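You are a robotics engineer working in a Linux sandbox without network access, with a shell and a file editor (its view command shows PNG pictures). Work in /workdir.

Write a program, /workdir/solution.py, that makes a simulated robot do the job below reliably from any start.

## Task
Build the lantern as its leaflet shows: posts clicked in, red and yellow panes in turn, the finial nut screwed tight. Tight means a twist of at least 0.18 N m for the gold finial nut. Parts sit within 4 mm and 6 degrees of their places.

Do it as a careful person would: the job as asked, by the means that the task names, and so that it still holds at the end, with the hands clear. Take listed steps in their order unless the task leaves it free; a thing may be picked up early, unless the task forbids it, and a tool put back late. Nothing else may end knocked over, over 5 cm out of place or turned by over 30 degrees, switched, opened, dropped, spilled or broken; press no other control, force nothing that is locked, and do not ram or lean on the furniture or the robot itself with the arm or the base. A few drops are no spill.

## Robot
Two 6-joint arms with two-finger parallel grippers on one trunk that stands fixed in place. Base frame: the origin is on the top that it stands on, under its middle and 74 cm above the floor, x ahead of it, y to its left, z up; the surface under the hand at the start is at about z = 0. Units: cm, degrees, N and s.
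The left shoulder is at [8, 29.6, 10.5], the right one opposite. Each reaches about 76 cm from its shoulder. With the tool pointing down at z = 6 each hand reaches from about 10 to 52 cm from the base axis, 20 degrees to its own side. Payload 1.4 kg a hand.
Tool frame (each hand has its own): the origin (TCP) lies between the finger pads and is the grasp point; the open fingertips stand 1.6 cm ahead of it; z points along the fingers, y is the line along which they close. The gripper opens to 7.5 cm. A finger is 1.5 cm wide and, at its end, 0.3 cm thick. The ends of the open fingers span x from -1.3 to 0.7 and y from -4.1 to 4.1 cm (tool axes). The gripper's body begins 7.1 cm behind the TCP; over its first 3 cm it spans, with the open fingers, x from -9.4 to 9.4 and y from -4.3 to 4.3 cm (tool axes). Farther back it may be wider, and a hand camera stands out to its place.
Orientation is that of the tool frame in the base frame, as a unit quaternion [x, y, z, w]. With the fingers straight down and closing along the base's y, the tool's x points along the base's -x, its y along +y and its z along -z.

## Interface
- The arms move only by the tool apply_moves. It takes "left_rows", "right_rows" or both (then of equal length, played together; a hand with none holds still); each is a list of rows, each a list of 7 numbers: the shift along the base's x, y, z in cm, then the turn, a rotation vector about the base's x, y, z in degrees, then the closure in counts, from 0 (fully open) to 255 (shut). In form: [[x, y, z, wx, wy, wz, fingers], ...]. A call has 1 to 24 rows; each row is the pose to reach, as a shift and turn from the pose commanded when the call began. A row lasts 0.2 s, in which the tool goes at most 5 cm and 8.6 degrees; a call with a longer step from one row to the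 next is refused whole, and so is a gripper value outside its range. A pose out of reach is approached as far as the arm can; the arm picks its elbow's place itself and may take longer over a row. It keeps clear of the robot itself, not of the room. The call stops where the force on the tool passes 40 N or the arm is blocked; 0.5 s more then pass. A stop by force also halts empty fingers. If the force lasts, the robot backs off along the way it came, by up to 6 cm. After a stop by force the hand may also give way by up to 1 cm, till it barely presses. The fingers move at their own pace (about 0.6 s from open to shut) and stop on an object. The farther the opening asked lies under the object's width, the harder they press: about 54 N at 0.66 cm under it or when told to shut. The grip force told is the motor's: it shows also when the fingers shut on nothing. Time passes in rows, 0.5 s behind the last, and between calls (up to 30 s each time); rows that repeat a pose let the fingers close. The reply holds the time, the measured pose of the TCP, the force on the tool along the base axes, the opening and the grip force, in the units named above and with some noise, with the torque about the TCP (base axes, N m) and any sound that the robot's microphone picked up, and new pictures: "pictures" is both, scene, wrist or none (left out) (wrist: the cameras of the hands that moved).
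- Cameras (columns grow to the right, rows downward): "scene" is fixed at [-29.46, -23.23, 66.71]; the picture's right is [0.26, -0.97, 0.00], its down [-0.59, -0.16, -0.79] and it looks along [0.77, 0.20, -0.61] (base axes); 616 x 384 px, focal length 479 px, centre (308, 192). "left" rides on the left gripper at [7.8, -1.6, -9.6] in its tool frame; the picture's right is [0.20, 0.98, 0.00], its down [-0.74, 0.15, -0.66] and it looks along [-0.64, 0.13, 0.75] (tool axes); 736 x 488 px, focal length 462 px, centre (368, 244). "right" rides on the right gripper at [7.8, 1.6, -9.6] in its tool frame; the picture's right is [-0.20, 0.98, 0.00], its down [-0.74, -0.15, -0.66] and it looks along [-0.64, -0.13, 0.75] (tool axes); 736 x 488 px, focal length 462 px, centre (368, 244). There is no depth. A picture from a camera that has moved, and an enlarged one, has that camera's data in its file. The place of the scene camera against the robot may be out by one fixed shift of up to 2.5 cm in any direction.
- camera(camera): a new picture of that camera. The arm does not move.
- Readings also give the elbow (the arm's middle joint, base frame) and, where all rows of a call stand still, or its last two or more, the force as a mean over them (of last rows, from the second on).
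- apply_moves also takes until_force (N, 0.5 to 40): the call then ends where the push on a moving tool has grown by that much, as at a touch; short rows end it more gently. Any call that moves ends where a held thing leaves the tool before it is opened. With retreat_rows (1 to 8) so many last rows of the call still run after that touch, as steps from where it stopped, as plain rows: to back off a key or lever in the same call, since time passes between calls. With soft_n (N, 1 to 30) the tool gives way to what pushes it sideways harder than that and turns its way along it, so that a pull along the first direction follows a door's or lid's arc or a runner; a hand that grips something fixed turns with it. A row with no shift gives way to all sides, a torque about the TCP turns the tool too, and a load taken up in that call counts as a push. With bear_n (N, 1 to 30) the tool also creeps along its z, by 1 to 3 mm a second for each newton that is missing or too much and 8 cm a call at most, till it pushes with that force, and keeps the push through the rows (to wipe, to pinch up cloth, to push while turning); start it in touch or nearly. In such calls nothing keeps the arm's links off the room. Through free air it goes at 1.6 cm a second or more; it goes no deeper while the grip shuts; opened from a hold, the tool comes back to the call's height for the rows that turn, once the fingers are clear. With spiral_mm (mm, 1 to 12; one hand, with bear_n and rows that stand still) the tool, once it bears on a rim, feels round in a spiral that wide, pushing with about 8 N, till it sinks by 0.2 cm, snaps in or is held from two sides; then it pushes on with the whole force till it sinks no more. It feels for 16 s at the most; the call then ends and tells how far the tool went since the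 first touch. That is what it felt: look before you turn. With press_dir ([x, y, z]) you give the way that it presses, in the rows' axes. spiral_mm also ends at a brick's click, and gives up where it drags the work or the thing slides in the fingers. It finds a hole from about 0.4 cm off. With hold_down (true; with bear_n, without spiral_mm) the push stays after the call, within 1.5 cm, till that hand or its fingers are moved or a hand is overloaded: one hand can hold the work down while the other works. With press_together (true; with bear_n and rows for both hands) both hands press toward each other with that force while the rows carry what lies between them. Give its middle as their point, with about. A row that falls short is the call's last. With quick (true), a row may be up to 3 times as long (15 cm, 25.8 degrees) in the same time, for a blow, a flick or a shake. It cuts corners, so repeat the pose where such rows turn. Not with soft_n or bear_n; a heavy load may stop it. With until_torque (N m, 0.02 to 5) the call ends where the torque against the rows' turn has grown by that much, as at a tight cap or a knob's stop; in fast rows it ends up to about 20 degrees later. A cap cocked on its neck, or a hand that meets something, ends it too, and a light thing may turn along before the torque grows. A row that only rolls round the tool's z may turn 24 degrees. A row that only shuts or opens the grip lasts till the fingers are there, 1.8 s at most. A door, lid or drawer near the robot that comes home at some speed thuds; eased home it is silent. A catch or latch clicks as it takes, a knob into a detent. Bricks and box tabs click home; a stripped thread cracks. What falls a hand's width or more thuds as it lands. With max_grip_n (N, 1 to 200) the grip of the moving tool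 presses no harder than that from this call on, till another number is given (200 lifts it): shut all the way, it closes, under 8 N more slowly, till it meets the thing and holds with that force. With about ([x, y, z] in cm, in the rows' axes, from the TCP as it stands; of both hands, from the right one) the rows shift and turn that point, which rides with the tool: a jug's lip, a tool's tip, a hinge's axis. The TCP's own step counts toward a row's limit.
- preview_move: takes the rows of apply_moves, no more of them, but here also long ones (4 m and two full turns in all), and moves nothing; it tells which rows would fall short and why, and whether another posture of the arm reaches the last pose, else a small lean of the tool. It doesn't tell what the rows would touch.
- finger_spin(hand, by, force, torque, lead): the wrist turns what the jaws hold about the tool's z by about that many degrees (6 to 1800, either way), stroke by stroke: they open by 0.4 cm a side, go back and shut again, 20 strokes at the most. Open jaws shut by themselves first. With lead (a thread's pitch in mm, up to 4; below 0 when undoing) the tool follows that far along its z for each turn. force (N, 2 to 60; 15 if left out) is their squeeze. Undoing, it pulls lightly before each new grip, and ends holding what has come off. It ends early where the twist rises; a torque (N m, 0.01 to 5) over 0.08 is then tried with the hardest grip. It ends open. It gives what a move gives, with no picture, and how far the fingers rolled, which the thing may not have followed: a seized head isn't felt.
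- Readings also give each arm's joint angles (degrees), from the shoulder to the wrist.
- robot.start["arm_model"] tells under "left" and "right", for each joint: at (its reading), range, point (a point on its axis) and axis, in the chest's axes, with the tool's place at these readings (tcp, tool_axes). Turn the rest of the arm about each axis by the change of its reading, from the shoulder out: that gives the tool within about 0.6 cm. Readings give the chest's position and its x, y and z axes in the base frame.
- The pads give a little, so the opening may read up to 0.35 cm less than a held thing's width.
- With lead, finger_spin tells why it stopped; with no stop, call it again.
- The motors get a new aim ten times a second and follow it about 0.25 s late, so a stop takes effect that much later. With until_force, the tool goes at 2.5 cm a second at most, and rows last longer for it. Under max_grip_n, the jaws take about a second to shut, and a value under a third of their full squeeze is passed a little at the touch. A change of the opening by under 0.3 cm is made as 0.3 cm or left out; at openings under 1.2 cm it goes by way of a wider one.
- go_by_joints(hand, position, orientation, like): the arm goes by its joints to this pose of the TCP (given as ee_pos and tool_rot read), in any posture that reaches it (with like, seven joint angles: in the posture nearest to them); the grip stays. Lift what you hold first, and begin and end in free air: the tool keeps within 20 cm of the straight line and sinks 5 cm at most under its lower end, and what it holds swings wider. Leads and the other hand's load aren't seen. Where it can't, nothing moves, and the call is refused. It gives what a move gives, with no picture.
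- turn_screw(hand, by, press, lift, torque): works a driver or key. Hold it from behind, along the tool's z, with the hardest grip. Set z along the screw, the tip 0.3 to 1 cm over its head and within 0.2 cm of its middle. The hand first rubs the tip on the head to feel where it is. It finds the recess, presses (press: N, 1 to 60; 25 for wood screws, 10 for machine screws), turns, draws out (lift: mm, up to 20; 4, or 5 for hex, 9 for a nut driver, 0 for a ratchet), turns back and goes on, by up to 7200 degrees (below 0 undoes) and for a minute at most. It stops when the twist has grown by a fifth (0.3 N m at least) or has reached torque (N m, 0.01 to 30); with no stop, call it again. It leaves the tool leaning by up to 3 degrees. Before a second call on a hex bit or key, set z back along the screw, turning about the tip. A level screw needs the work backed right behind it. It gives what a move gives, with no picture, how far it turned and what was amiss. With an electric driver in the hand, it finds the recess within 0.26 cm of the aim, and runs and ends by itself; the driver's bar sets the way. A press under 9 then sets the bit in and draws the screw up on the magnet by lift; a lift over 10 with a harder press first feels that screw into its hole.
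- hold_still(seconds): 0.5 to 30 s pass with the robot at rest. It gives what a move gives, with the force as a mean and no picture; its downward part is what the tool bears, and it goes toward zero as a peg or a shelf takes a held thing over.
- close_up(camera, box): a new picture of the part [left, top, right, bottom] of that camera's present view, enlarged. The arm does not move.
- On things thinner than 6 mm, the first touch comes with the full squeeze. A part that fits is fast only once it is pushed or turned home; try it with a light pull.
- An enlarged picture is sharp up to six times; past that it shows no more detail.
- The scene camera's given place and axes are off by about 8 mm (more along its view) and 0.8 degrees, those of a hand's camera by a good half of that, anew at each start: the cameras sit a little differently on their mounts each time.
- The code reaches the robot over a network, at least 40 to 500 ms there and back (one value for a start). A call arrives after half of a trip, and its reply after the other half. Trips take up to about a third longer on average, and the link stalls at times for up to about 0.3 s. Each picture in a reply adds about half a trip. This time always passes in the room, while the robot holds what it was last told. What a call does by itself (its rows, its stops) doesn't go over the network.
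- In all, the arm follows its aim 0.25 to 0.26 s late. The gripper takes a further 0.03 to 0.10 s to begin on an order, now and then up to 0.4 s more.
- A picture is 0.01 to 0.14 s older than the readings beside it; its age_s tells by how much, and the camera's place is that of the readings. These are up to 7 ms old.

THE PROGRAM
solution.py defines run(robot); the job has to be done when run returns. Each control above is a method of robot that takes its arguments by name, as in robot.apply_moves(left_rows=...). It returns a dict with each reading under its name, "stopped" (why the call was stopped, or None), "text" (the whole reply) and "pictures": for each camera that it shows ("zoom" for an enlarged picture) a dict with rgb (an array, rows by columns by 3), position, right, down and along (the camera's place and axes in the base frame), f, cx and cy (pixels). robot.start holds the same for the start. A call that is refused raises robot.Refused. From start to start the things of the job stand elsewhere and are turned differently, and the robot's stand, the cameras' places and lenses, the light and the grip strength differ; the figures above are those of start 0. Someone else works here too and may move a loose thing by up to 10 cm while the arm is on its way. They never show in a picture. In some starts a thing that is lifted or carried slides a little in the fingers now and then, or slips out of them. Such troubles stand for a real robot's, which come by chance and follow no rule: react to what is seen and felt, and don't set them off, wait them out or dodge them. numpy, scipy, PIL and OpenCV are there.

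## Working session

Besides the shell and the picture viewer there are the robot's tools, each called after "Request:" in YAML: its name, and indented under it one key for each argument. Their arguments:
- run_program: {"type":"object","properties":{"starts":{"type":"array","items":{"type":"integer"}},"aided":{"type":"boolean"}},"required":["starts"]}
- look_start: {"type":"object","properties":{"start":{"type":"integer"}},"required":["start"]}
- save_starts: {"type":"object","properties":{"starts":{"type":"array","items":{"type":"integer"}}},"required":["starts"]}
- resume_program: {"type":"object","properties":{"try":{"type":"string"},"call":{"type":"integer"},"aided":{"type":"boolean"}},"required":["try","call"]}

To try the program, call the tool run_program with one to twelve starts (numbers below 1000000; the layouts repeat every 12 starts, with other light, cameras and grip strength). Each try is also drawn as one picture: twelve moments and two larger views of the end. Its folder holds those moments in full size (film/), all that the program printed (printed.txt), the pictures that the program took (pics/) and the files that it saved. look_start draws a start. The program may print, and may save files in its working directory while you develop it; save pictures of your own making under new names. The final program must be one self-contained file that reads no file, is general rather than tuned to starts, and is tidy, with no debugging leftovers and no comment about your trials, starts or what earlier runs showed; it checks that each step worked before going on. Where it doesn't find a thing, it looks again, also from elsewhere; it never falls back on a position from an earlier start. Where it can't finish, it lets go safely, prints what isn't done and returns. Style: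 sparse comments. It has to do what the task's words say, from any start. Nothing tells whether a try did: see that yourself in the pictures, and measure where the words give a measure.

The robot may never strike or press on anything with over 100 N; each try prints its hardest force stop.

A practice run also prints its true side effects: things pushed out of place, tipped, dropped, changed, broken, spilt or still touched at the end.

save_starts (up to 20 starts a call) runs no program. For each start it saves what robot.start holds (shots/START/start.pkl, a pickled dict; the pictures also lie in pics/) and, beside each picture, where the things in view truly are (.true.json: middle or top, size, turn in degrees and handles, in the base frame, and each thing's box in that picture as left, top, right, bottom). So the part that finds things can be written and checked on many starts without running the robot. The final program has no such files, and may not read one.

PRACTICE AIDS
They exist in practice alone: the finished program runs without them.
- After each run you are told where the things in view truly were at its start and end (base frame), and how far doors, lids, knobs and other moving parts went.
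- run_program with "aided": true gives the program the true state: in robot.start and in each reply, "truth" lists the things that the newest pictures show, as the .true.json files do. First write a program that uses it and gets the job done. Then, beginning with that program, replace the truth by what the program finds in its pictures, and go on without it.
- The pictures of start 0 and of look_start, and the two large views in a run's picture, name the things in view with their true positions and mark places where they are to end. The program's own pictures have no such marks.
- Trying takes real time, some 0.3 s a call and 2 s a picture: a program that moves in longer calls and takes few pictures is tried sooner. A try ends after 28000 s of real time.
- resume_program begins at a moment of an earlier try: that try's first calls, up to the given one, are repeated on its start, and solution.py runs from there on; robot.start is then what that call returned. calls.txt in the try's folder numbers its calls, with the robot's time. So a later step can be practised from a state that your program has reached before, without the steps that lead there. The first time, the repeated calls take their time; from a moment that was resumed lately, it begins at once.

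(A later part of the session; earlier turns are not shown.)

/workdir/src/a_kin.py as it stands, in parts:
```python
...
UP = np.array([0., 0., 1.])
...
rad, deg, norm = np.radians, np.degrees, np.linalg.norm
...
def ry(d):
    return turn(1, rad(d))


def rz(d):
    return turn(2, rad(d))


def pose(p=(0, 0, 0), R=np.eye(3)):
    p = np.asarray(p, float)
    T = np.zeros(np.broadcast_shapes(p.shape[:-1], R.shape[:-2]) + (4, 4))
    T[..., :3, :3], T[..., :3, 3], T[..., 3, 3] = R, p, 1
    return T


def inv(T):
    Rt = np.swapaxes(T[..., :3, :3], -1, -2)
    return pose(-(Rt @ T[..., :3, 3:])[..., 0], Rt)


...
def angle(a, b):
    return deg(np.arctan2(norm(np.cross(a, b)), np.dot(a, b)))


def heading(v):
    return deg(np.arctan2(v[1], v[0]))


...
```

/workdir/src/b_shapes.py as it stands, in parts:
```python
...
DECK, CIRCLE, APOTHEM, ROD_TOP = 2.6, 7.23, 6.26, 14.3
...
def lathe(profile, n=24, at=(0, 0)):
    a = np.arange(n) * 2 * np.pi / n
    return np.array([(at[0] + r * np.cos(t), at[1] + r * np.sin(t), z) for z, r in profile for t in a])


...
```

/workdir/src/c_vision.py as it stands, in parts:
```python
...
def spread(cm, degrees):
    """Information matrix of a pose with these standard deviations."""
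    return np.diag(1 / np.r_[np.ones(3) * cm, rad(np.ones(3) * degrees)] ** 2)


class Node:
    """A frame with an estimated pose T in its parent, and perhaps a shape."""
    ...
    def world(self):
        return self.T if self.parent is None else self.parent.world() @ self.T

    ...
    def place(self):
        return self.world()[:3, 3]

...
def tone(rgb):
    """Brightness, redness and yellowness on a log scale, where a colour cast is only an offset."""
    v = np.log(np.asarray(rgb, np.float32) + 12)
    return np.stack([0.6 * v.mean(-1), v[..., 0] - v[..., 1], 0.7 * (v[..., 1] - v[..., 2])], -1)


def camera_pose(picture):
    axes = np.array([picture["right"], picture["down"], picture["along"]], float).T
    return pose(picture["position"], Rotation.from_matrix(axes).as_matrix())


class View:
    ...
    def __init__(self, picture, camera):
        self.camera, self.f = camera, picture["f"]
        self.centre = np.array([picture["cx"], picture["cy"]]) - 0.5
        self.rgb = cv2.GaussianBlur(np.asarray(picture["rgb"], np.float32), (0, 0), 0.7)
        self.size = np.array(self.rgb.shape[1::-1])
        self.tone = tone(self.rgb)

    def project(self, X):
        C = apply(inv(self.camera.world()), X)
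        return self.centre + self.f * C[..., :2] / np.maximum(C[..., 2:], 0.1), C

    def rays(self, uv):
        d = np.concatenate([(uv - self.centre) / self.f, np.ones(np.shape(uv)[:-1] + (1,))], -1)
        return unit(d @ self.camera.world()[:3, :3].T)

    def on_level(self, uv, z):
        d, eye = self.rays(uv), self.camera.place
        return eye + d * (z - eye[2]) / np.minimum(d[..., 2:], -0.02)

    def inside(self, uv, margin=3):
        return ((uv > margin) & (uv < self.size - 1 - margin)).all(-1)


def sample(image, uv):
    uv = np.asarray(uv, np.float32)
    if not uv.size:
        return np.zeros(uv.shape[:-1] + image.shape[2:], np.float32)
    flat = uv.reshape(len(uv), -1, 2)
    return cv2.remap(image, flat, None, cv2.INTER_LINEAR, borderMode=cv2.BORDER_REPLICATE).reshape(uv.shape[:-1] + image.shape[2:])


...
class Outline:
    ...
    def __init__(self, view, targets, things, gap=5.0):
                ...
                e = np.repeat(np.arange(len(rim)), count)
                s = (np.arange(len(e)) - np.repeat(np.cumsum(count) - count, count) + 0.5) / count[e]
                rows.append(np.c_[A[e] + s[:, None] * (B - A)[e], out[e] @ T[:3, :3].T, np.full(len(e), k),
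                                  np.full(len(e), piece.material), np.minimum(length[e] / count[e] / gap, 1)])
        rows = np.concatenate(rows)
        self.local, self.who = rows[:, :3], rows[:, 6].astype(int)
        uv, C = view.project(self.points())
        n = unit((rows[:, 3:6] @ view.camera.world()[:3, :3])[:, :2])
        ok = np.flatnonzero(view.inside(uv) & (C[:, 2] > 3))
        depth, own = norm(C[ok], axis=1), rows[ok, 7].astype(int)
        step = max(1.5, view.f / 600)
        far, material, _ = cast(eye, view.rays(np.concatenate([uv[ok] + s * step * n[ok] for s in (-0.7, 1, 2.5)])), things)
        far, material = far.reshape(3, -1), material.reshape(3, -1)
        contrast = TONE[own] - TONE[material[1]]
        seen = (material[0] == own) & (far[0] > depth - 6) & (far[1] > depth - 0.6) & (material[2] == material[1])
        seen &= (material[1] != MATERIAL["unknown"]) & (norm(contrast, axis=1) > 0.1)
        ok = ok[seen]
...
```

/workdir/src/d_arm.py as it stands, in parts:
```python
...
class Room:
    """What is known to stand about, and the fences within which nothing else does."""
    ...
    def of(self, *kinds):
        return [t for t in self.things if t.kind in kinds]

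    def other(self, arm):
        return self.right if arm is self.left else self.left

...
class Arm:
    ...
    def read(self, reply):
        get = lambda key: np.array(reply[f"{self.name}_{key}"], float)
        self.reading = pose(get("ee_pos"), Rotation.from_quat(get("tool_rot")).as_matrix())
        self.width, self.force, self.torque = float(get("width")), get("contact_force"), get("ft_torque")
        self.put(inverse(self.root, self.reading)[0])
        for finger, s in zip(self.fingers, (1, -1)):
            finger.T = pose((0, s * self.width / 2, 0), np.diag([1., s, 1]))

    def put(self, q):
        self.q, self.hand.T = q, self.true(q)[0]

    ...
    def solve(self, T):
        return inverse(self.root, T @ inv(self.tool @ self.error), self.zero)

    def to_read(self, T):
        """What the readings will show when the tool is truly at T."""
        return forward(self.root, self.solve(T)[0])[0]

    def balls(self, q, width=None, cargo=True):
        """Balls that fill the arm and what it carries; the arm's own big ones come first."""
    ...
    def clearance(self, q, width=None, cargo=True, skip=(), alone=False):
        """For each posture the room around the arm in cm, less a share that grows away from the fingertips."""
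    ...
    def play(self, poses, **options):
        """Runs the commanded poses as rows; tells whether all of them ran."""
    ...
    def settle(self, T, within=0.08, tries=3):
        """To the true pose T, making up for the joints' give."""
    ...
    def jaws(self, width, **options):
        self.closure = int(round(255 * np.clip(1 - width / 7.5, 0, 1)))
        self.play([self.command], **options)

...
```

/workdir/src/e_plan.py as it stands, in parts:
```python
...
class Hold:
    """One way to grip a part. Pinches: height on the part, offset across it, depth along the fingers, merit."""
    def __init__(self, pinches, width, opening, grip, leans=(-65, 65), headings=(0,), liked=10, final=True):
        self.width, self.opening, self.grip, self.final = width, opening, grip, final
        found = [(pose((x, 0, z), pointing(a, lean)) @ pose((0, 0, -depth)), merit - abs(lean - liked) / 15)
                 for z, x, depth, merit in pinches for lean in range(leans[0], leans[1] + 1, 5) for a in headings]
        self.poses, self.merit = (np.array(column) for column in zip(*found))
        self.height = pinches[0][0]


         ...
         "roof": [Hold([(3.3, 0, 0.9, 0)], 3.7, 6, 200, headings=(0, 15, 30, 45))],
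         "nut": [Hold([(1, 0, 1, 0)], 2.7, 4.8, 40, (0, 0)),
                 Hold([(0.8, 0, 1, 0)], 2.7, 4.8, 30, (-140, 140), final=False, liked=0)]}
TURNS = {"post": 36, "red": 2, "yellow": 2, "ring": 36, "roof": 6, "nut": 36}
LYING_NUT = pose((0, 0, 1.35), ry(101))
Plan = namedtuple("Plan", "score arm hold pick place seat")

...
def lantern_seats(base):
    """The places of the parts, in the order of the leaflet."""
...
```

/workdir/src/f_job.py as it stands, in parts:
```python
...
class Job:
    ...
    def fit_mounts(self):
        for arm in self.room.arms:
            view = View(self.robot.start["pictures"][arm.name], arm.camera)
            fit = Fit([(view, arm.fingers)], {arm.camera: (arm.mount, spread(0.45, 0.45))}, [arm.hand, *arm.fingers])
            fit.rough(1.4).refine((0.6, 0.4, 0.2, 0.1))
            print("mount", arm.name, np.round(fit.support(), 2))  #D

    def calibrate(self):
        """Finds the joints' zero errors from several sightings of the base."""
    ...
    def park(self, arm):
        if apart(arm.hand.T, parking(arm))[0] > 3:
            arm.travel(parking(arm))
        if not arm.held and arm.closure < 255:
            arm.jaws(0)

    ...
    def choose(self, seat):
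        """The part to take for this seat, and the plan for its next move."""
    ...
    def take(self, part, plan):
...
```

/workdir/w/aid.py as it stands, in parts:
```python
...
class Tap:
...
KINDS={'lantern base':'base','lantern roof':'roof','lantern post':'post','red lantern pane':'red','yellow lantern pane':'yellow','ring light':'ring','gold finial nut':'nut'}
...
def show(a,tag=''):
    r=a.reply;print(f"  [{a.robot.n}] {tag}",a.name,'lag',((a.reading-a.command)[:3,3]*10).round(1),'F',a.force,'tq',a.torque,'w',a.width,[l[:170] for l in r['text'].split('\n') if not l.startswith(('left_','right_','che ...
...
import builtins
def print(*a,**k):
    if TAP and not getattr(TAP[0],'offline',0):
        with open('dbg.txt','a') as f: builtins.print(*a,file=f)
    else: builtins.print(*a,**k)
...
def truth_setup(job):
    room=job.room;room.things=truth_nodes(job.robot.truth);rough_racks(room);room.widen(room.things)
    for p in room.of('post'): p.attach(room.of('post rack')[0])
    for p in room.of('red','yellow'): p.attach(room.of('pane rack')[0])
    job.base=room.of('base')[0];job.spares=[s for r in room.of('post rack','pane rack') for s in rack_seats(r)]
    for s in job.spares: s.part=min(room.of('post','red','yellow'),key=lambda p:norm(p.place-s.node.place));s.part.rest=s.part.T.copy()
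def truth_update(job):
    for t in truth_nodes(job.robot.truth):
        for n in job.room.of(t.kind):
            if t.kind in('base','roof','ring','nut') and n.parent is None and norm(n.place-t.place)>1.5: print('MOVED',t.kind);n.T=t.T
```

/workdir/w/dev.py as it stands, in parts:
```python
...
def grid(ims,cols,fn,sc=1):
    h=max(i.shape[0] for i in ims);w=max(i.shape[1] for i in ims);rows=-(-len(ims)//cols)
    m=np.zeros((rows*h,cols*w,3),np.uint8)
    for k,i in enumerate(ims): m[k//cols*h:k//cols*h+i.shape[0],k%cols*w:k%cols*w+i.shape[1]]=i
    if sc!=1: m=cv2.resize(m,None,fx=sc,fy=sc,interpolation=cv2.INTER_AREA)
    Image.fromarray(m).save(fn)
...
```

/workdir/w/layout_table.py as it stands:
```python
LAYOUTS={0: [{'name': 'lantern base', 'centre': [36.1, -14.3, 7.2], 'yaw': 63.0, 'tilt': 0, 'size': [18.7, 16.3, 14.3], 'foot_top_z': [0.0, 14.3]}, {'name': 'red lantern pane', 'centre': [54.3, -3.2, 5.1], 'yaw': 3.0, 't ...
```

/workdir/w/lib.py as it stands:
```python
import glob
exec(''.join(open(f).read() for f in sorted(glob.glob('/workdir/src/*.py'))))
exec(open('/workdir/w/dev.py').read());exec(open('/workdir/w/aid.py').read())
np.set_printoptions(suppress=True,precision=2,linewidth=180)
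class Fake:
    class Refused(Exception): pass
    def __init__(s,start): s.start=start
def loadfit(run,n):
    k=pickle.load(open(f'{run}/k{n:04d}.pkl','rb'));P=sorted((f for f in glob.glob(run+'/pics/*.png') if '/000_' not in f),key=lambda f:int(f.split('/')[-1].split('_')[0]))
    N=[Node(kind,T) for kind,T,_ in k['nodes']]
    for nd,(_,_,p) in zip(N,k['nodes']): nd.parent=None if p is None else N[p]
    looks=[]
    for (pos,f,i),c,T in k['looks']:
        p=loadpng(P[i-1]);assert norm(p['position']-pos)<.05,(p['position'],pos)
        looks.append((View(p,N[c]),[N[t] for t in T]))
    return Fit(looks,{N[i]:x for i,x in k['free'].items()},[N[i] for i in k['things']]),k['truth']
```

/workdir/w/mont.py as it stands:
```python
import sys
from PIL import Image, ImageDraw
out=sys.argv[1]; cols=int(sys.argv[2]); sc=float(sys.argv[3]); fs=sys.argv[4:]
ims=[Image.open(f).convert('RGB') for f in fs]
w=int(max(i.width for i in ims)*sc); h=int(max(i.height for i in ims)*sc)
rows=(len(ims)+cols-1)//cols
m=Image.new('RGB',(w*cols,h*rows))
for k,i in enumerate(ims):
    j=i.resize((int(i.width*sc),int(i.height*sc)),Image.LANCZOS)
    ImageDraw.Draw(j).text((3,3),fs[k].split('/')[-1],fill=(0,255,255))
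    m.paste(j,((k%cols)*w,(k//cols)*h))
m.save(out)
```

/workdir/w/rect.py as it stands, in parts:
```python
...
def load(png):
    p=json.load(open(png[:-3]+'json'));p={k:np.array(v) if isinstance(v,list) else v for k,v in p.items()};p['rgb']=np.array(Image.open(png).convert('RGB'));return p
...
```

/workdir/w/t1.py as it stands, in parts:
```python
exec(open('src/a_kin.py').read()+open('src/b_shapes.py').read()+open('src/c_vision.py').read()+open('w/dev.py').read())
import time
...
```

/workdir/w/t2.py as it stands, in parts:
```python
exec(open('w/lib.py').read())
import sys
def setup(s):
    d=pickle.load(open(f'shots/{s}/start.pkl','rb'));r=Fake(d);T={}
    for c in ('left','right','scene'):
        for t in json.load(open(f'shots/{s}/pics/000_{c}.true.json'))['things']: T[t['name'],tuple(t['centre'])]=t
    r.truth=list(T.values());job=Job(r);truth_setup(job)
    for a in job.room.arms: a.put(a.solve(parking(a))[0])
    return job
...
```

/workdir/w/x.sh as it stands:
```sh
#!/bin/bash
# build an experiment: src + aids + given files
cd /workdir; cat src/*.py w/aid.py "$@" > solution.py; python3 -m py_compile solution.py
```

```bash
cd /workdir && python3 - <<'E'
s=open('src/e_plan.py').read()
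s=s.replace('Hold([(1, 0, 1, 0)], 2.7, 4.8, 40, (0, 0)),','Hold([(0.9, 0, 1.2, 0), (1.1, 0, 1.1, -0.5)], 2.7, 4.6, 200, (10, 35), liked=20),')
s=s.replace('Hold([(0.8, 0, 1, 0)], 2.7, 4.8, 30, (-140, 140)','Hold([(0.9, 0, 1.2, 0)], 2.7, 4.8, 30, (-140, 140)')
s=s.replace("        self.height = pinches[0][0]\n","        self.height = pinches[0][0]\n")
open('src/e_plan.py','w').write(s)
s=open('w/t2.py').read()
s=s.replace("r.truth=list(T.values())","r.truth=LAYOUTS[s%12]").replace("import sys","import sys;exec(open('w/layout_table.py').read())")
open('w/t2.py','w').write(s)
E
(python3 w/t2.py 0 1 2 3 4 5 > w/o1.txt 2>&1 & python3 w/t2.py 6 7 8 9 10 11 > w/o2.txt 2>&1; wait); cat w/o1.txt w/o2.txt
```

```text
0 10s riR10/25 poR13/15 poR13/10 poR13/10 poR12/5 poR12/25 poR10/40 reL11/30 reR6/35 ~reR2/65 reR10/40 yeL10/40 ~yeR7/55 yeR10/35 yeL9/45 roR11/35 ~nuR1/34 nuR10/25
1 10s riL8/40 poL13/15 poL13/10 poL13/15 poL11/25 poR12/30 poL12/20 reR11/10 reR6/5 reR11/20 yeR11/10 yeR8/15 ~yeR7/30 yeR10/10 roR12/20 ~nuL-3/39(4s) nuL10/25
2 13s riR9/30 poL12/20 poL13/15 poL13/10 poL13/10 poL12/15 poL10/20 reR11/10 reR11/10 reR10/20 yeR11/10 yeR9/25 yeR3/25 roR12/20 ~nuR-3/16(4s) ~nuR-1/39 nuR10/20
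3 10s riL9/25 poL12/20 poR12/25 poL12/20 poL13/15 poL13/10 poL12/10 reR11/10 reR9/25 ~reR10/15 reR12/10 yeR11/10 yeR10/25 ~yeR7/30 yeR10/10 roR12/20 nut:NONE
4 11s ~riL7/35 riR9/35 poL13/10 poL13/10 poL12/20 poL11/30 poL12/25 poL13/15 reR12/20 reR10/10 reR7/15 yeR11/15 yeR11/30 yeR4/40 roR12/20 ~nuR3/34 nuR10/20
5 14s riR9/25 poR12/30 poR11/35 poL13/20 poL13/15 poL12/20 poL11/40 reR11/20 reR11/10 reR3/5 yeR9/10 yeR11/30 ~yeR7/25 yeR11/30 roR12/20 ~nuL0/31(5s) ~nuL3/34 nuR10/20
6 7s riR9/25 poR13/15 poL13/15 poL13/15 poR11/30 poR11/35 post:NONE reR10/20 reR11/10 reR11/15 yeR11/10 yeR5/20 yeR10/35 roR12/20 ~nuR1/34 nuR10/20
7 11s riR9/25 poR12/25 poR12/30 poL12/25 poL13/15 poL13/15 poL12/25 reR12/10 reR6/10 ~reR10/30 reR12/10 yeR10/20 yeR11/10 ~yeR7/30 yeR10/10 roR12/20 nut:NONE
8 15s riL8/40 poL13/10 poR12/25 poL12/20 poL12/25 poL13/20 poL13/15 reL4/60 reR6/0 reR12/20 yellow:NONE yeR11/10 yeR8/25 roR12/20 ~nuR-8/34(5s) ~nuL3/34 nuL10/25
9 10s riR9/25 poL13/15 poL12/25 poL13/20 poL13/15 poL13/10 poL13/10 reR10/10 reR11/20 reR11/10 yeR12/10 yeR7/25 ~yeR7/30 yeR11/10 roR12/20 ~nuR2/34 nuR10/20
10 8s riL8/40 poL13/10 poL13/10 poL13/15 poL12/25 poR12/25 poR10/45 reR11/10 reR7/15 ~reR10/25 reR11/10 yeR10/10 yeR9/20 ~yeR7/30 yeR10/10 roR12/20 ~nuL-1/34 nuR10/20
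11 15s ring:NONE poR13/15 poR13/15 poR13/15 poR13/10 poR13/10 poR13/20 reL11/35 reR7/30 reR3/60 yeL9/45 yeR8/45 yeR5/45 roR12/30 ~nuL-1/16(3s) ~nuL2/34 nuL9/30
```

```bash
cd /workdir && cat > w/x3.py <<'E'
def full_truth(job):
    b=[t for t in job.robot.truth if t['name']=='lantern base'][0]
    k=min(LAYOUTS,key=lambda k:min(norm(np.subtract(t['centre'],b['centre']))+abs(t['yaw']-b['yaw']) for t in LAYOUTS[k] if t['name']=='lantern base')+sum(min(norm(np.subtract(t['centre'],u['centre'])) for t in LAYOUTS[k]) for u in job.robot.truth if u['name'] in KINDS))
    job.robot.truth=LAYOUTS[k];truth_setup(job);return k
def peek(job,tag):
    job.robot.camera(camera='scene');T=job.robot.truth
    print('  PEEK',tag,[(t['name'][-4:],t['centre'],t['yaw'],t['tilt']) for t in T if t['name'] in('lantern base','gold finial nut','lantern roof')])
def screw_test(job,nut,plan,strokes=22):
    arm,base=plan.arm,job.base;other=job.room.other(arm)
    G=inv(nut.T);a=np.arange(-180,181,5)
    at=lambda a,z: pose(np.r_[base.place[:2],z],rz(a))@G
    z=nut.place[2];a0=heading(nut.world()[:3,0]);q,room=arm.solve(at(a0+a,z));ok=(room>4)&(np.abs(q[:,4])<1.2)&(arm.clearance(q,4.6,False,[nut,base]+job.room.of('roof'))>0.5)
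    hi=a0+5*(np.argmin(np.r_[ok[36:],False])-1);lo=a0-5*(np.argmin(np.r_[ok[36::-1],False])-1);print('range',lo-a0,hi-a0,'z',z)
    mid=(lo+hi)/2;lo,hi=max(lo,mid-60),min(hi,mid+60);now=a0
    for k in range(strokes):
        n=int((now-lo)/7)+1
        for part in np.array_split(np.linspace(now,lo,n+1)[1:],2):
            if len(part): arm.play(arm.to_read(at(part,z-.25)),until_torque=.25);show(arm,f'turn {k} z {nut.place[2]:.2f} a {heading(nut.world()[:3,0])-lo:.0f}')
            if arm.reply['stopped']: break
        stopped=arm.reply['stopped'];z=nut.place[2];now=lo+(heading(nut.world()[:3,0])-lo+180)%360-180
        arm.jaws(4.4)
        if k%2==0 or stopped: peek(job,k)
        if stopped and k>1: break
        arm.play(arm.to_read(at(np.linspace(now,hi,int((hi-now)/7)+2)[1:],z+.1)));arm.settle(at(hi,z),.1,1);arm.jaws(0);now=hi
def run(robot):
    robot=Tap(robot);job=Job(robot);room=job.room
    try:
        k=full_truth(job);job.fit_mounts()
        for a in room.arms: a.jaws(0);job.park(a)
        job.calibrate()
        for seat in lantern_seats(job.base)[-1 if k==9 else 0:]:
            for _ in range(4):
                robot.camera(camera='scene');truth_update(job)
                part,plan=job.choose(seat);print(seat.kind,'' if plan.seat is seat else 'DETOUR',plan.seat.node.place.round(1),round(plan.score,1),plan.arm.name,angle(plan.place[:3,2],-UP).round())
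                job.take(part,plan);job.put(part,plan)
                if part.kind in('nut','roof'): peek(job,'put')
                if plan.seat is seat: break
        screw_test(job,part,plan)
    except Exception: traceback.print_exc()
E
sed -i 's/^def print(\*a,\*\*k):/def print0(*a,**k):/' w/aid.py; w/x.sh w/layout_table.py w/x3.py
```

```text
(no output)
```

Request:
run_program:
  starts: [9,4]
  aided: true

```text
start 9: the program ran to its end; ended at 53 s after 25 calls; force stops 0; side effects: none; picture: runs/014_start9/film.png
truly, at the start (base frame, cm): lantern base middle [20.9, -9.4, 7.2], turned -140.0 degrees; red lantern pane middle [23.7, -27.6, 5.1], turned -95.0 degrees; yellow lantern pane middle [23.0, -36.2, 5.1], turned -95.0 degrees; red lantern pane middle [30.5, -36.8, 5.1], turned -95.0 degrees; yellow lantern pane middle [31.2, -28.2, 5.1], turned -95.0 degrees; red lantern pane middle [38.6, -28.8, 5.1], turned -95.0 degrees; yellow lantern pane middle [37.9, -37.4, 5.1], turned -95.0 degrees; ring light middle [14.3, 9.7, 2.2], turned -109.0 degrees; lantern roof middle [46.7, -11.1, 1.9], turned -95.0 degrees; lantern post middle [28.2, 25.3, 5.3], turned -104.0 degrees; lantern post middle [26.5, 18.5, 5.3], turned -104.0 degrees; lantern post middle [35.0, 23.6, 5.3], turned -104.0 degrees; lantern post middle [33.3, 16.8, 5.3], turned -104.0 degrees; lantern post middle [41.8, 22.0, 5.3], turned -104.0 degrees; lantern post middle [40.1, 15.2, 5.3], turned -104.0 degrees; gold finial nut middle [51.4, 4.1, 1.3], turned -100.0 degrees
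truly, at the end (base frame, cm): lantern base middle [20.9, -9.4, 7.2], turned -140.0 degrees; red lantern pane middle [23.7, -27.6, 5.1], turned -95.0 degrees; yellow lantern pane middle [23.0, -36.2, 5.1], turned -95.0 degrees; red lantern pane middle [30.5, -36.8, 5.1], turned -95.0 degrees; yellow lantern pane middle [31.2, -28.2, 5.1], turned -95.0 degrees; red lantern pane middle [38.6, -28.8, 5.1], turned -95.0 degrees; yellow lantern pane middle [37.9, -37.4, 5.1], turned -95.0 degrees; lantern roof middle [46.7, -11.1, 1.9], turned -95.0 degrees; lantern post middle [28.2, 25.3, 5.3], turned -104.0 degrees; lantern post middle [26.5, 18.5, 5.3], turned -104.0 degrees; lantern post middle [35.0, 23.6, 5.3], turned -104.0 degrees; lantern post middle [33.3, 16.8, 5.3], turned -104.0 degrees; lantern post middle [41.8, 22.0, 5.3], turned -104.0 degrees; lantern post middle [40.1, 15.2, 5.3], turned -104.0 degrees; gold finial nut middle [51.4, 4.1, 1.3], turned -100.0 degrees; fork carton middle [26.0, 34.4, 2.8], turned -90.0 degrees
mount left [  0.9  210.92]
mount right [  0.88 206.04]
calib 8 0.71 [1.19 0.59]
Traceback (most recent call last):
  File "solution.py", line 1336, in run
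    part,plan=job.choose(seat);print(seat.kind,'' if plan.seat is seat else 'DETOUR',plan.seat.node.place.round(1),round(plan.score,1),plan.arm.name,angle(plan.place[:3,2],-UP).round())
              ~~~~~~~~~~^^^^^^
  File "solution.py", line 1122, in choose
    raise Trouble(f"no way to grasp the {seat.kind} and bring it in")
<run_path>.Trouble: no way to grasp the nut and bring it in

start 4: the program ran to its end; ended at 161 s after 82 calls; force stops 1, the hardest at 45 N; side effects: lamp post is still touched; picture: runs/014_start4/film.png
truly, at the start (base frame, cm): lantern base middle [23.4, -10.6, 7.2], turned 94.0 degrees; red lantern pane middle [29.9, -33.0, 5.1], turned -89.0 degrees; yellow lantern pane middle [30.0, -41.6, 5.1], turned -89.0 degrees; red lantern pane middle [37.5, -41.5, 5.1], turned -89.0 degrees; yellow lantern pane middle [37.4, -32.9, 5.1], turned -89.0 degrees; red lantern pane middle [44.9, -32.8, 5.1], turned -89.0 degrees; yellow lantern pane middle [45.0, -41.4, 5.1], turned -89.0 degrees; ring light middle [49.8, 14.5, 2.2], turned -154.0 degrees; lantern roof middle [47.8, -15.4, 1.9], turned -100.0 degrees; lantern post middle [26.4, 20.6, 5.3], turned -91.0 degrees; lantern post middle [26.3, 13.6, 5.3], turned -91.0 degrees; lantern post middle [33.4, 20.4, 5.3], turned -91.0 degrees; lantern post middle [33.3, 13.4, 5.3], turned -91.0 degrees; lantern post middle [40.4, 20.3, 5.3], turned -91.0 degrees; lantern post middle [40.3, 13.3, 5.3], turned -91.0 degrees; gold finial nut middle [44.3, 2.8, 1.3], turned 176.0 degrees
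truly, at the end (base frame, cm): lantern base middle [23.4, -10.5, 7.2], turned 94.0 degrees; red lantern pane middle [29.9, -33.0, 5.1], turned -89.0 degrees; yellow lantern pane middle [30.0, -41.6, 5.1], turned -89.0 degrees; red lantern pane middle [37.5, -41.5, 5.1], turned -89.0 degrees; yellow lantern pane middle [37.4, -32.9, 5.1], turned -89.0 degrees; red lantern pane middle [44.9, -32.8, 5.1], turned -89.0 degrees; yellow lantern pane middle [45.0, -41.4, 5.1], turned -89.0 degrees; ring light middle [27.8, 3.8, 2.2], turned 170.0 degrees; lantern roof middle [47.8, -15.4, 1.9], turned -100.0 degrees; lantern post middle [26.4, 20.6, 5.3], turned -91.0 degrees; lantern post middle [26.3, 13.6, 5.3], turned -91.0 degrees; lantern post middle [23.0, -3.3, 9.4], turned -155.0 degrees; lantern post middle [33.3, 13.4, 5.3], turned -91.0 degrees; lantern post middle [40.4, 20.3, 5.3], turned -91.0 degrees; lantern post middle [40.3, 13.3, 5.3], turned -91.0 degrees; gold finial nut middle [44.3, 2.8, 1.3], turned 176.0 degrees
 6.9 left 35.0
  [28] pre ring: 0.69:146 all 0.69:146 palm(5.9,0.9) ring(0.5,0.0)
  [30] at ring: 0.48:136 all 0.48:136 palm(0.8,0.0) ring(0.4,0.0)
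  [34] closed left lag [-0.1  0.3  0.7] F [ 0.5 -0.5  0.3] tq [-0.04 -0.01  0.02] w 4.05 []
  [38] lower -0.2 at [ 0.13 -0.2  -0.21] left lag [0.2 0.1 0.3] F [-2.8  4.7  3.6] tq [-0.01  0.09  0.  ] w 4.05 []
ring  [ 23.6 -11.    2.6] 8.9 right 25.0
  [46] pre ring: 0.03:167 all 0.03:167 palm(3.3,0.1) ring(0.3,0.0)
  [49] at ring: 0.00:239 all 0.00:239 palm(0.5,0.0) ring(0.3,0.0)
  [52] closed right lag [-0.4  0.3  0.5] F [0.8 0.2 0.3] tq [ 0.04 -0.01  0.06] w 0.0 []
  watch 118 134 1.0 3.6 13.6 [-0.47 -0.85 -0.24] 0.65
  [57] over ring: 0.98:379/0.01:99 all 0.78:479 | 0.98:192/0.08:43 all 0.81:236 palm(1.7,0.3) palm(4.3,0.4) base(0.5,0.0) ring(2.0,1.5)
  [61] hover ring: 0.93:431/0.02:88 all 0.77:520 | 0.97:190/0.11:60 all 0.76:251 palm(0.9,0.1) palm(0.7,0.0) base(0.3,0.0) ring(0.7,0.6)
  miss 0.07 0.8 ([-4.2, -14.8, 14.7], [27.8, 3.8, 2.2], 170.0, 0) ([0.1, -0.4, -0.1], [23.4, -10.6, 7.2], 94.0, 0)
  [65] lower 10.9 at [-0.14 -0.02 10.94] right lag [-0.6  0.1  0.2] F [1.6 0.9 2.1] tq [-0.04  0.08 -0.03] w 0.0 []
  [66] lower -0.1 at [-0.34  1.52  8.99] right lag [0. 0. 0.] F [-0.6 -0.2  0.8] tq [-0.06 -0.12 -0.02] w 0.0 ['stopped in row 10 (right hand): the force on the tool passed its limit at 45 N (the readings are from after the stop); the commanded pose is now the measured one']
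post  [23.1 -3.8  1.4] 13.1 left 10.0
  [74] pre post: 1.00:89 all 0.97:309 palm(5.1,1.2) post rack(0.3,0.7)
  [77] at post: 1.00:90 all 0.97:318 palm(0.7,0.1) post rack(0.4,0.2)
  [80] closed left lag [-0.9  1.7  0.7] F [-2.2  0.7  0.6] tq [-0.02  0.01  0.01] w 1.24 []
  watch 19 53 1.0 2.1 12.7 [ 0.86  0.4  -0.31] 0.88
Traceback (most recent call last):
  File "solution.py", line 1337, in run
    job.take(part,plan);job.put(part,plan)
                        ~~~~~~~^^^^^^^^^^^
  File "solution.py", line 1203, in put
    self.watch(arm, points, [backed(goal(), 5), goal(), *map(goal, seat.shifts())])
    ~~~~~~~~~~^^^^^^^^^^^^^^^^^^^^^^^^^^^^^^^^^^^^^^^^^^^^^^^^^^^^^^^^^^^^^^^^^^^^^
  File "solution.py", line 1108, in watch
    other.travel(T[i])
    ~~~~~~~~~~~~^^^^^^
  File "solution.py", line 749, in travel
    path, poses = self.route(goal), []
                  ~~~~~~~~~~^^^^^^
  File "solution.py", line 723, in route
    raise Trouble(f"no clear way for the {self.name} arm")
<run_path>.Trouble: no clear way for the right arm
```

```bash
cd /workdir; R=runs/014_start4; head -5 $R/printed.txt; python3 w/mont.py w/a.png 2 .8 $R/f0028_0_*.jpg $R/f0030_0_*.jpg $R/f0046_0_*.jpg $R/film/0[45]*.png
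```

```text
mount left [  0.86 201.11]
mount right [  0.68 196.97]
calib 8 0.72 [ 0.18 -0.38]
ring DETOUR [34.  4.  0.] 6.9 left 35.0
  [28] pre ring: 0.69:146 all 0.69:146 palm(5.9,0.9) ring(0.5,0.0)
```

View /workdir/w/a.png

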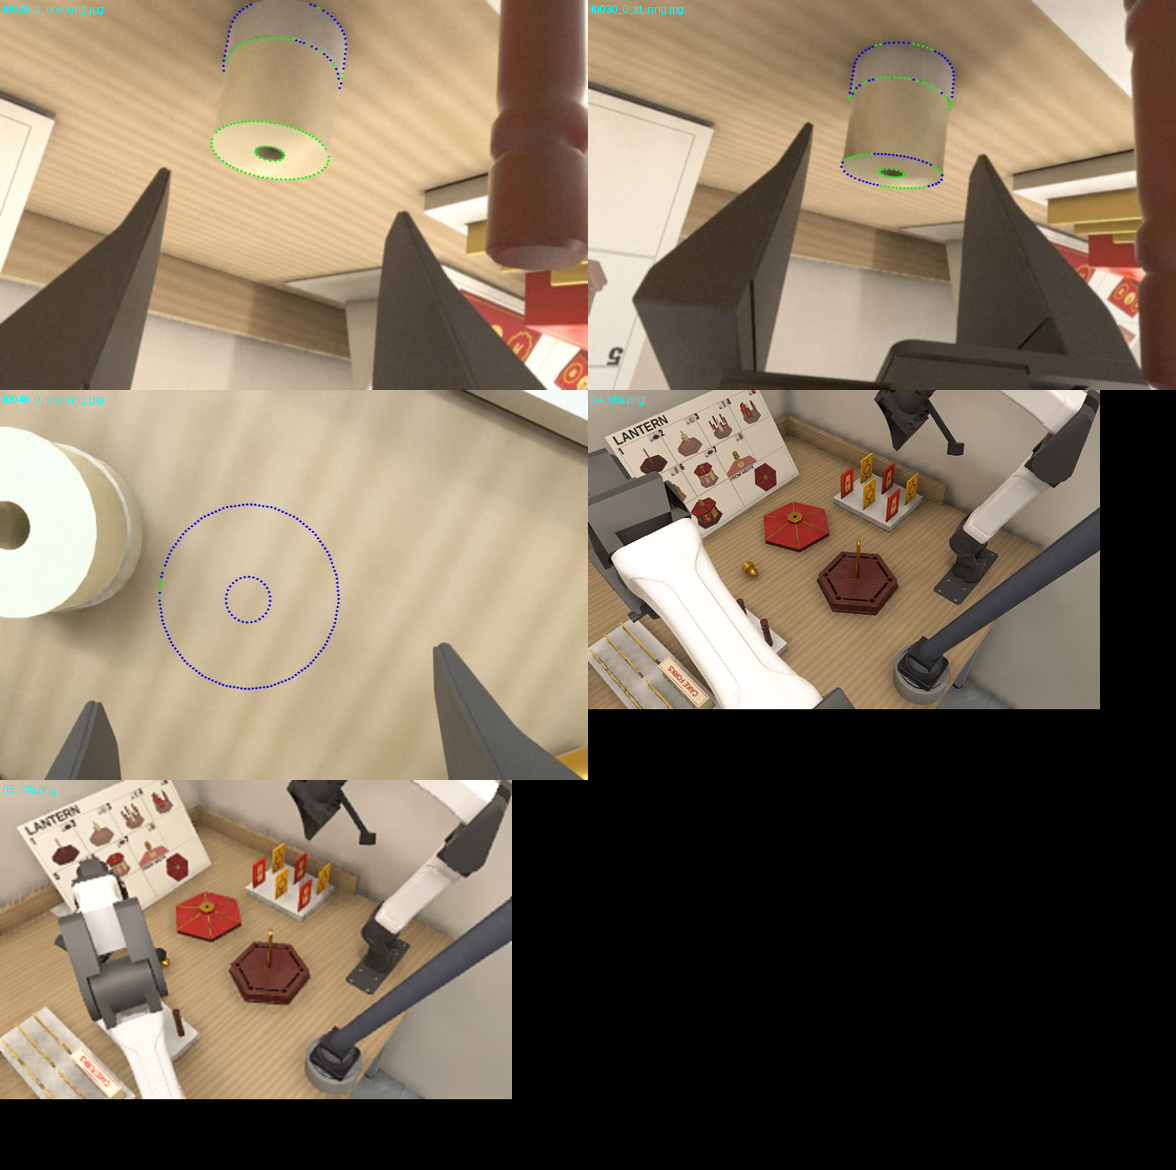

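```bash
cd /workdir
python3 - <<'E'
s=open('src/c_vision.py').read()
s=s.replace('''        self.tone = tone(self.rgb)
''','''        self.tone, self.open = tone(self.rgb), np.ones(self.rgb.shape[:2], np.float32)
''')
s=s.replace('''        ok = np.flatnonzero(view.inside(uv) & (C[:, 2] > 3))''','''        ok = np.flatnonzero(view.shows(uv, C))''')
s=s.replace('''    def on_level(self, uv, z):
        d, eye = self.rays(uv), self.camera.place
        return eye + d * (z - eye[2]) / np.minimum(d[..., 2:], -0.02)

''','')
s=s.replace('''self.size - 1 - margin)).all(-1)
''','''self.size - 1 - margin)).all(-1)

    def shows(self, uv, C):
        return self.inside(uv) & (C[..., 2] > 3) & (sample(self.open, uv) > 0.5)
''')
s=s.replace('''    flat = uv.reshape(len(uv), -1, 2)
''','''    flat = np.clip(uv.reshape(len(uv), -1, 2), -9, 9999)
''')
open('src/c_vision.py','w').write(s)
E
cat > src/e_find.py <<'E'


# --------------------------------------------------------------- searching

TABLE_TONE = np.array([3.03, 0.16, 0.2])
CELL = 0.5
GROUND = np.stack(np.meshgrid(np.arange(-8, 74, CELL), np.arange(-58, 46, CELL), [0.], indexing="ij"), -1)[:, :, 0]
LYING_NUT = pose((-1.75, 0, 1.35), ry(101))


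def ramp(v, a, b):
    return np.clip((v - a) / (b - a), 0, 1)


class Shot(View):
    """A picture kept for searching, with the arms masked out and its pixels sorted by colour."""

    def __init__(self, picture, room, arm=None):
        self.arm, self.q = arm, arm and arm.q
        super().__init__(picture, Node(None, arm.camera.world() if arm else room.scene))
        for other in room.arms:
            P, r = other.balls(other.q[None])
            uv, C = self.project(P[0])
            for at, depth, radius in zip(uv, C[:, 2], r + (0.25 if other is arm else 1.5)):
                if depth > radius + 1 and np.abs(at).max() < 5000:
                    cv2.circle(self.open, tuple(at.astype(int).tolist()), int(self.f * radius / depth), 0, -1)
        table, some = TABLE_TONE, self.tone[::4, ::4][self.open[::4, ::4] > 0]
        for wide in (2, 1.5, 1):
            near = (np.abs(some - table) < wide * np.array([0.15, 0.05, 0.05])).all(1)
            table = np.median(some[near], 0) if near.sum() > 400 else table
        b, r, y = np.moveaxis(self.tone - table.astype(np.float32), -1, 0)
        gold = ramp(y, 0.17, 0.33) * ramp(r - y, 0.5, 0.25)
        self.colour = {"gold": gold, "red": ramp(r, 0.42, 0.62) * (1 - gold),
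                       "wood": ramp(r, 0.06, 0.15) * ramp(r, 0.75, 0.55) * ramp(b, -0.12, -0.25) * ramp(y, 0.25, 0.1),
                       "white": ramp(b - 1.5 * y - r, 0.14, 0.3) * ramp(b, -0.2, -0.05)}
        self.colour["pane"] = gold + self.colour["red"]

    def colours(self, name, X):
        """How much the points have this colour, and whether they are in the picture."""
        uv, C = self.project(X)
        shown = self.shows(uv, C)
        return sample(self.colour[name], uv) * shown, shown


def spots(xs, ys, z):
    return np.array([(x, y, z) for x in xs for y in ys], float)


def border(x, y, z):
    return np.r_[spots(np.linspace(-x, x, 5), (-y, y), z), spots((-x, x), np.linspace(-y, y, 5), z)]


def hexagon(r, z):
    corners = lathe([(z, r)], 6)
    return np.concatenate([corners + s * (np.roll(corners, 1, 0) - corners) for s in (0, 1 / 3, 2 / 3)])


def roof_stencil(z):
    return [("red", np.r_[lathe([(z + 1.5, 7.8)], 6) @ rz(6).T, lathe([(z + 1.5, 7.8)], 6) @ rz(-6).T,
                          lathe([(z + 1.5, 6.5), (z + 1.5, 4)], 6) @ rz(30).T], True),
            ("gold", lathe([(z + 3.6, 1.2)], 6), True), ("red", hexagon(10.6, z + 1.5), False)]


def lying_pane(colour):
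    return Pattern([(colour, spots((-3.8, -1.5, 1.5, 3.8), (-1.9, 1.9), 0.4), True), (colour, border(5.5, 3.5, 0.4), False)],
                   range(0, 180, 8), [pose(R=rz(a)) @ pose((-4.55, 0, 0.2), ry(90) @ rz(90)) for a in (0, 180)])


# A stencil lists points that have, or have not, a colour. It is tried at each heading; a match stands for one of the poses.
Pattern = namedtuple("Pattern", "stencil headings poses")
AS_IS = [np.eye(4)]
PATTERNS = {
    "base": [Pattern([("wood", np.r_[hexagon(8, DECK), hexagon(4.5, DECK)], True), ("wood", hexagon(10.6, 0.5), False)],
                     range(0, 60, 6), AS_IS)],
    "roofed": [Pattern(roof_stencil(10), range(0, 60, 6), AS_IS)],
    "roof": [Pattern(roof_stencil(0), range(0, 60, 6), AS_IS)],
    "post rack": [Pattern([("white", border(5.2, 8.7, 2), True), ("white", border(7.3, 10.8, 2), False),
                           ("wood", np.r_[spots((-3.5, 3.5), (-7, 0, 7), 4), spots((-3.5, 3.5), (-7, 0, 7), 7)], True)],
                          range(0, 180, 5), AS_IS)],
    "pane rack": [Pattern([("white", border(7.3, 8.8, 2), True), ("white", border(9.3, 10.8, 2), False),
                           ("pane", np.r_[spots((-6, -2.6, 2.6, 6), (-7.5, 0, 7.5), 4), spots((-6, -2.6, 2.6, 6), (-7.5, 0, 7.5), 8)], True)],
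                          range(0, 180, 5), AS_IS)],
    "ring": [Pattern([("white", lathe([(4.4, 1.25)], 8), True), ("white", lathe([(4.4, 3.2), (0, 3.6)], 12), False)], [0], AS_IS)],
    "nut": [Pattern([("gold", lathe([(1.5, 0.6)], 6), True), ("pane", lathe([(1.5, 3), (1.5, 4)], 12), False),
                     ("white", lathe([(0, 3)], 12), False)], [0], AS_IS + [pose(R=rz(a)) @ LYING_NUT for a in range(0, 360, 20)])],
    "post": [Pattern([("wood", spots(np.linspace(-3.8, 3.8, 7), [0], 0.7), True), ("wood", border(5.6, 1.8, 0.7), False)],
                     range(0, 180, 6), [pose(R=rz(a)) @ pose((-4.5, 0, 0.675), ry(90)) for a in (0, 180)])],
    "red": [lying_pane("red")], "yellow": [lying_pane("gold")]}


def scan(shots, pattern, allowed, n=5):
    """The best few matches of a stencil on the table: score, and pose."""
    layers, best, yaw = {}, np.zeros(GROUND.shape[:2]), np.zeros(GROUND.shape[:2])
    for colour, z in {(colour, z) for colour, P, _ in pattern.stencil for z in P[:, 2]}:
        value, shown = np.sum([shot.colours(colour, GROUND + (0, 0, z)) for shot in shots], 0)
        layers[colour, z] = np.pad(cv2.GaussianBlur((value / (shown + 0.2)).astype(np.float32), (0, 0), 0.7), 40)
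    w, h = best.shape
    for a in pattern.headings:
        score = np.ones_like(best)
        for colour, P, wanted in pattern.stencil:
            cells = np.round(P @ rz(a).T / CELL).astype(int) + 40
            mean = sum(layers[colour, z][i:i + w, j:j + h] for (i, j, _), z in zip(cells, P[:, 2])) / len(P)
            score *= 0.03 + mean if wanted else (1 - mean) ** 2
        yaw[score > best] = a
        best = np.maximum(best, score)
    best, found = best * allowed, []
    while len(found) < n and best.max() > max([0.25 * s for s, _ in found], default=0):
        at = np.unravel_index(np.argmax(best), best.shape)
        found.append((best[at], pose(GROUND[at], rz(yaw[at]))))
        best[norm(GROUND - GROUND[at], axis=2) < 3] = 0
    return found


def resting(node, cm, degrees):
    """The expected pose of a thing that can shift and turn on the table."""
    A = np.kron(np.eye(2), node.T[:3, :3])
    return node.T.copy(), A.T @ spread([cm, cm, 0.03], [0.1, 0.1, degrees]) @ A
E
python3 - <<'E'
s=open('/workdir/src/e_plan.py').read()
s=s.replace('LYING_NUT = pose((0, 0, 1.35), ry(101))\n','')
open('/workdir/src/e_plan.py','w').write(s)
E
cat > w/t13.py <<'E'
exec(open('w/lib.py').read())
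import sys
ims=[]
for s in (0,4,7,13,18,23):
    d=pickle.load(open(f'shots/{s}/start.pkl','rb'));room=Room(Fake(d));room.scene=camera_pose(d['pictures']['scene'])
    for c,arm in (('scene',None),('right',room.right)):
        sh=Shot(d['pictures'][c],room,arm);C=sh.colour
        m=C['gold'][...,None]*[255,220,0]+C['red'][...,None]*[255,0,0]+C['wood'][...,None]*[0,120,255]+C['white'][...,None]*[255,255,255]
        m=np.clip(m,0,255)*(.4+.6*sh.open[...,None])+(1-sh.open[...,None])*[0,60,0]
        ims+= [cv2.resize(x.astype(np.uint8),(370,235),interpolation=cv2.INTER_AREA) for x in (sh.rgb,m)]
grid(ims,4,'w/a.png')
E
python3 w/t13.py
```

```text
(no output)
```

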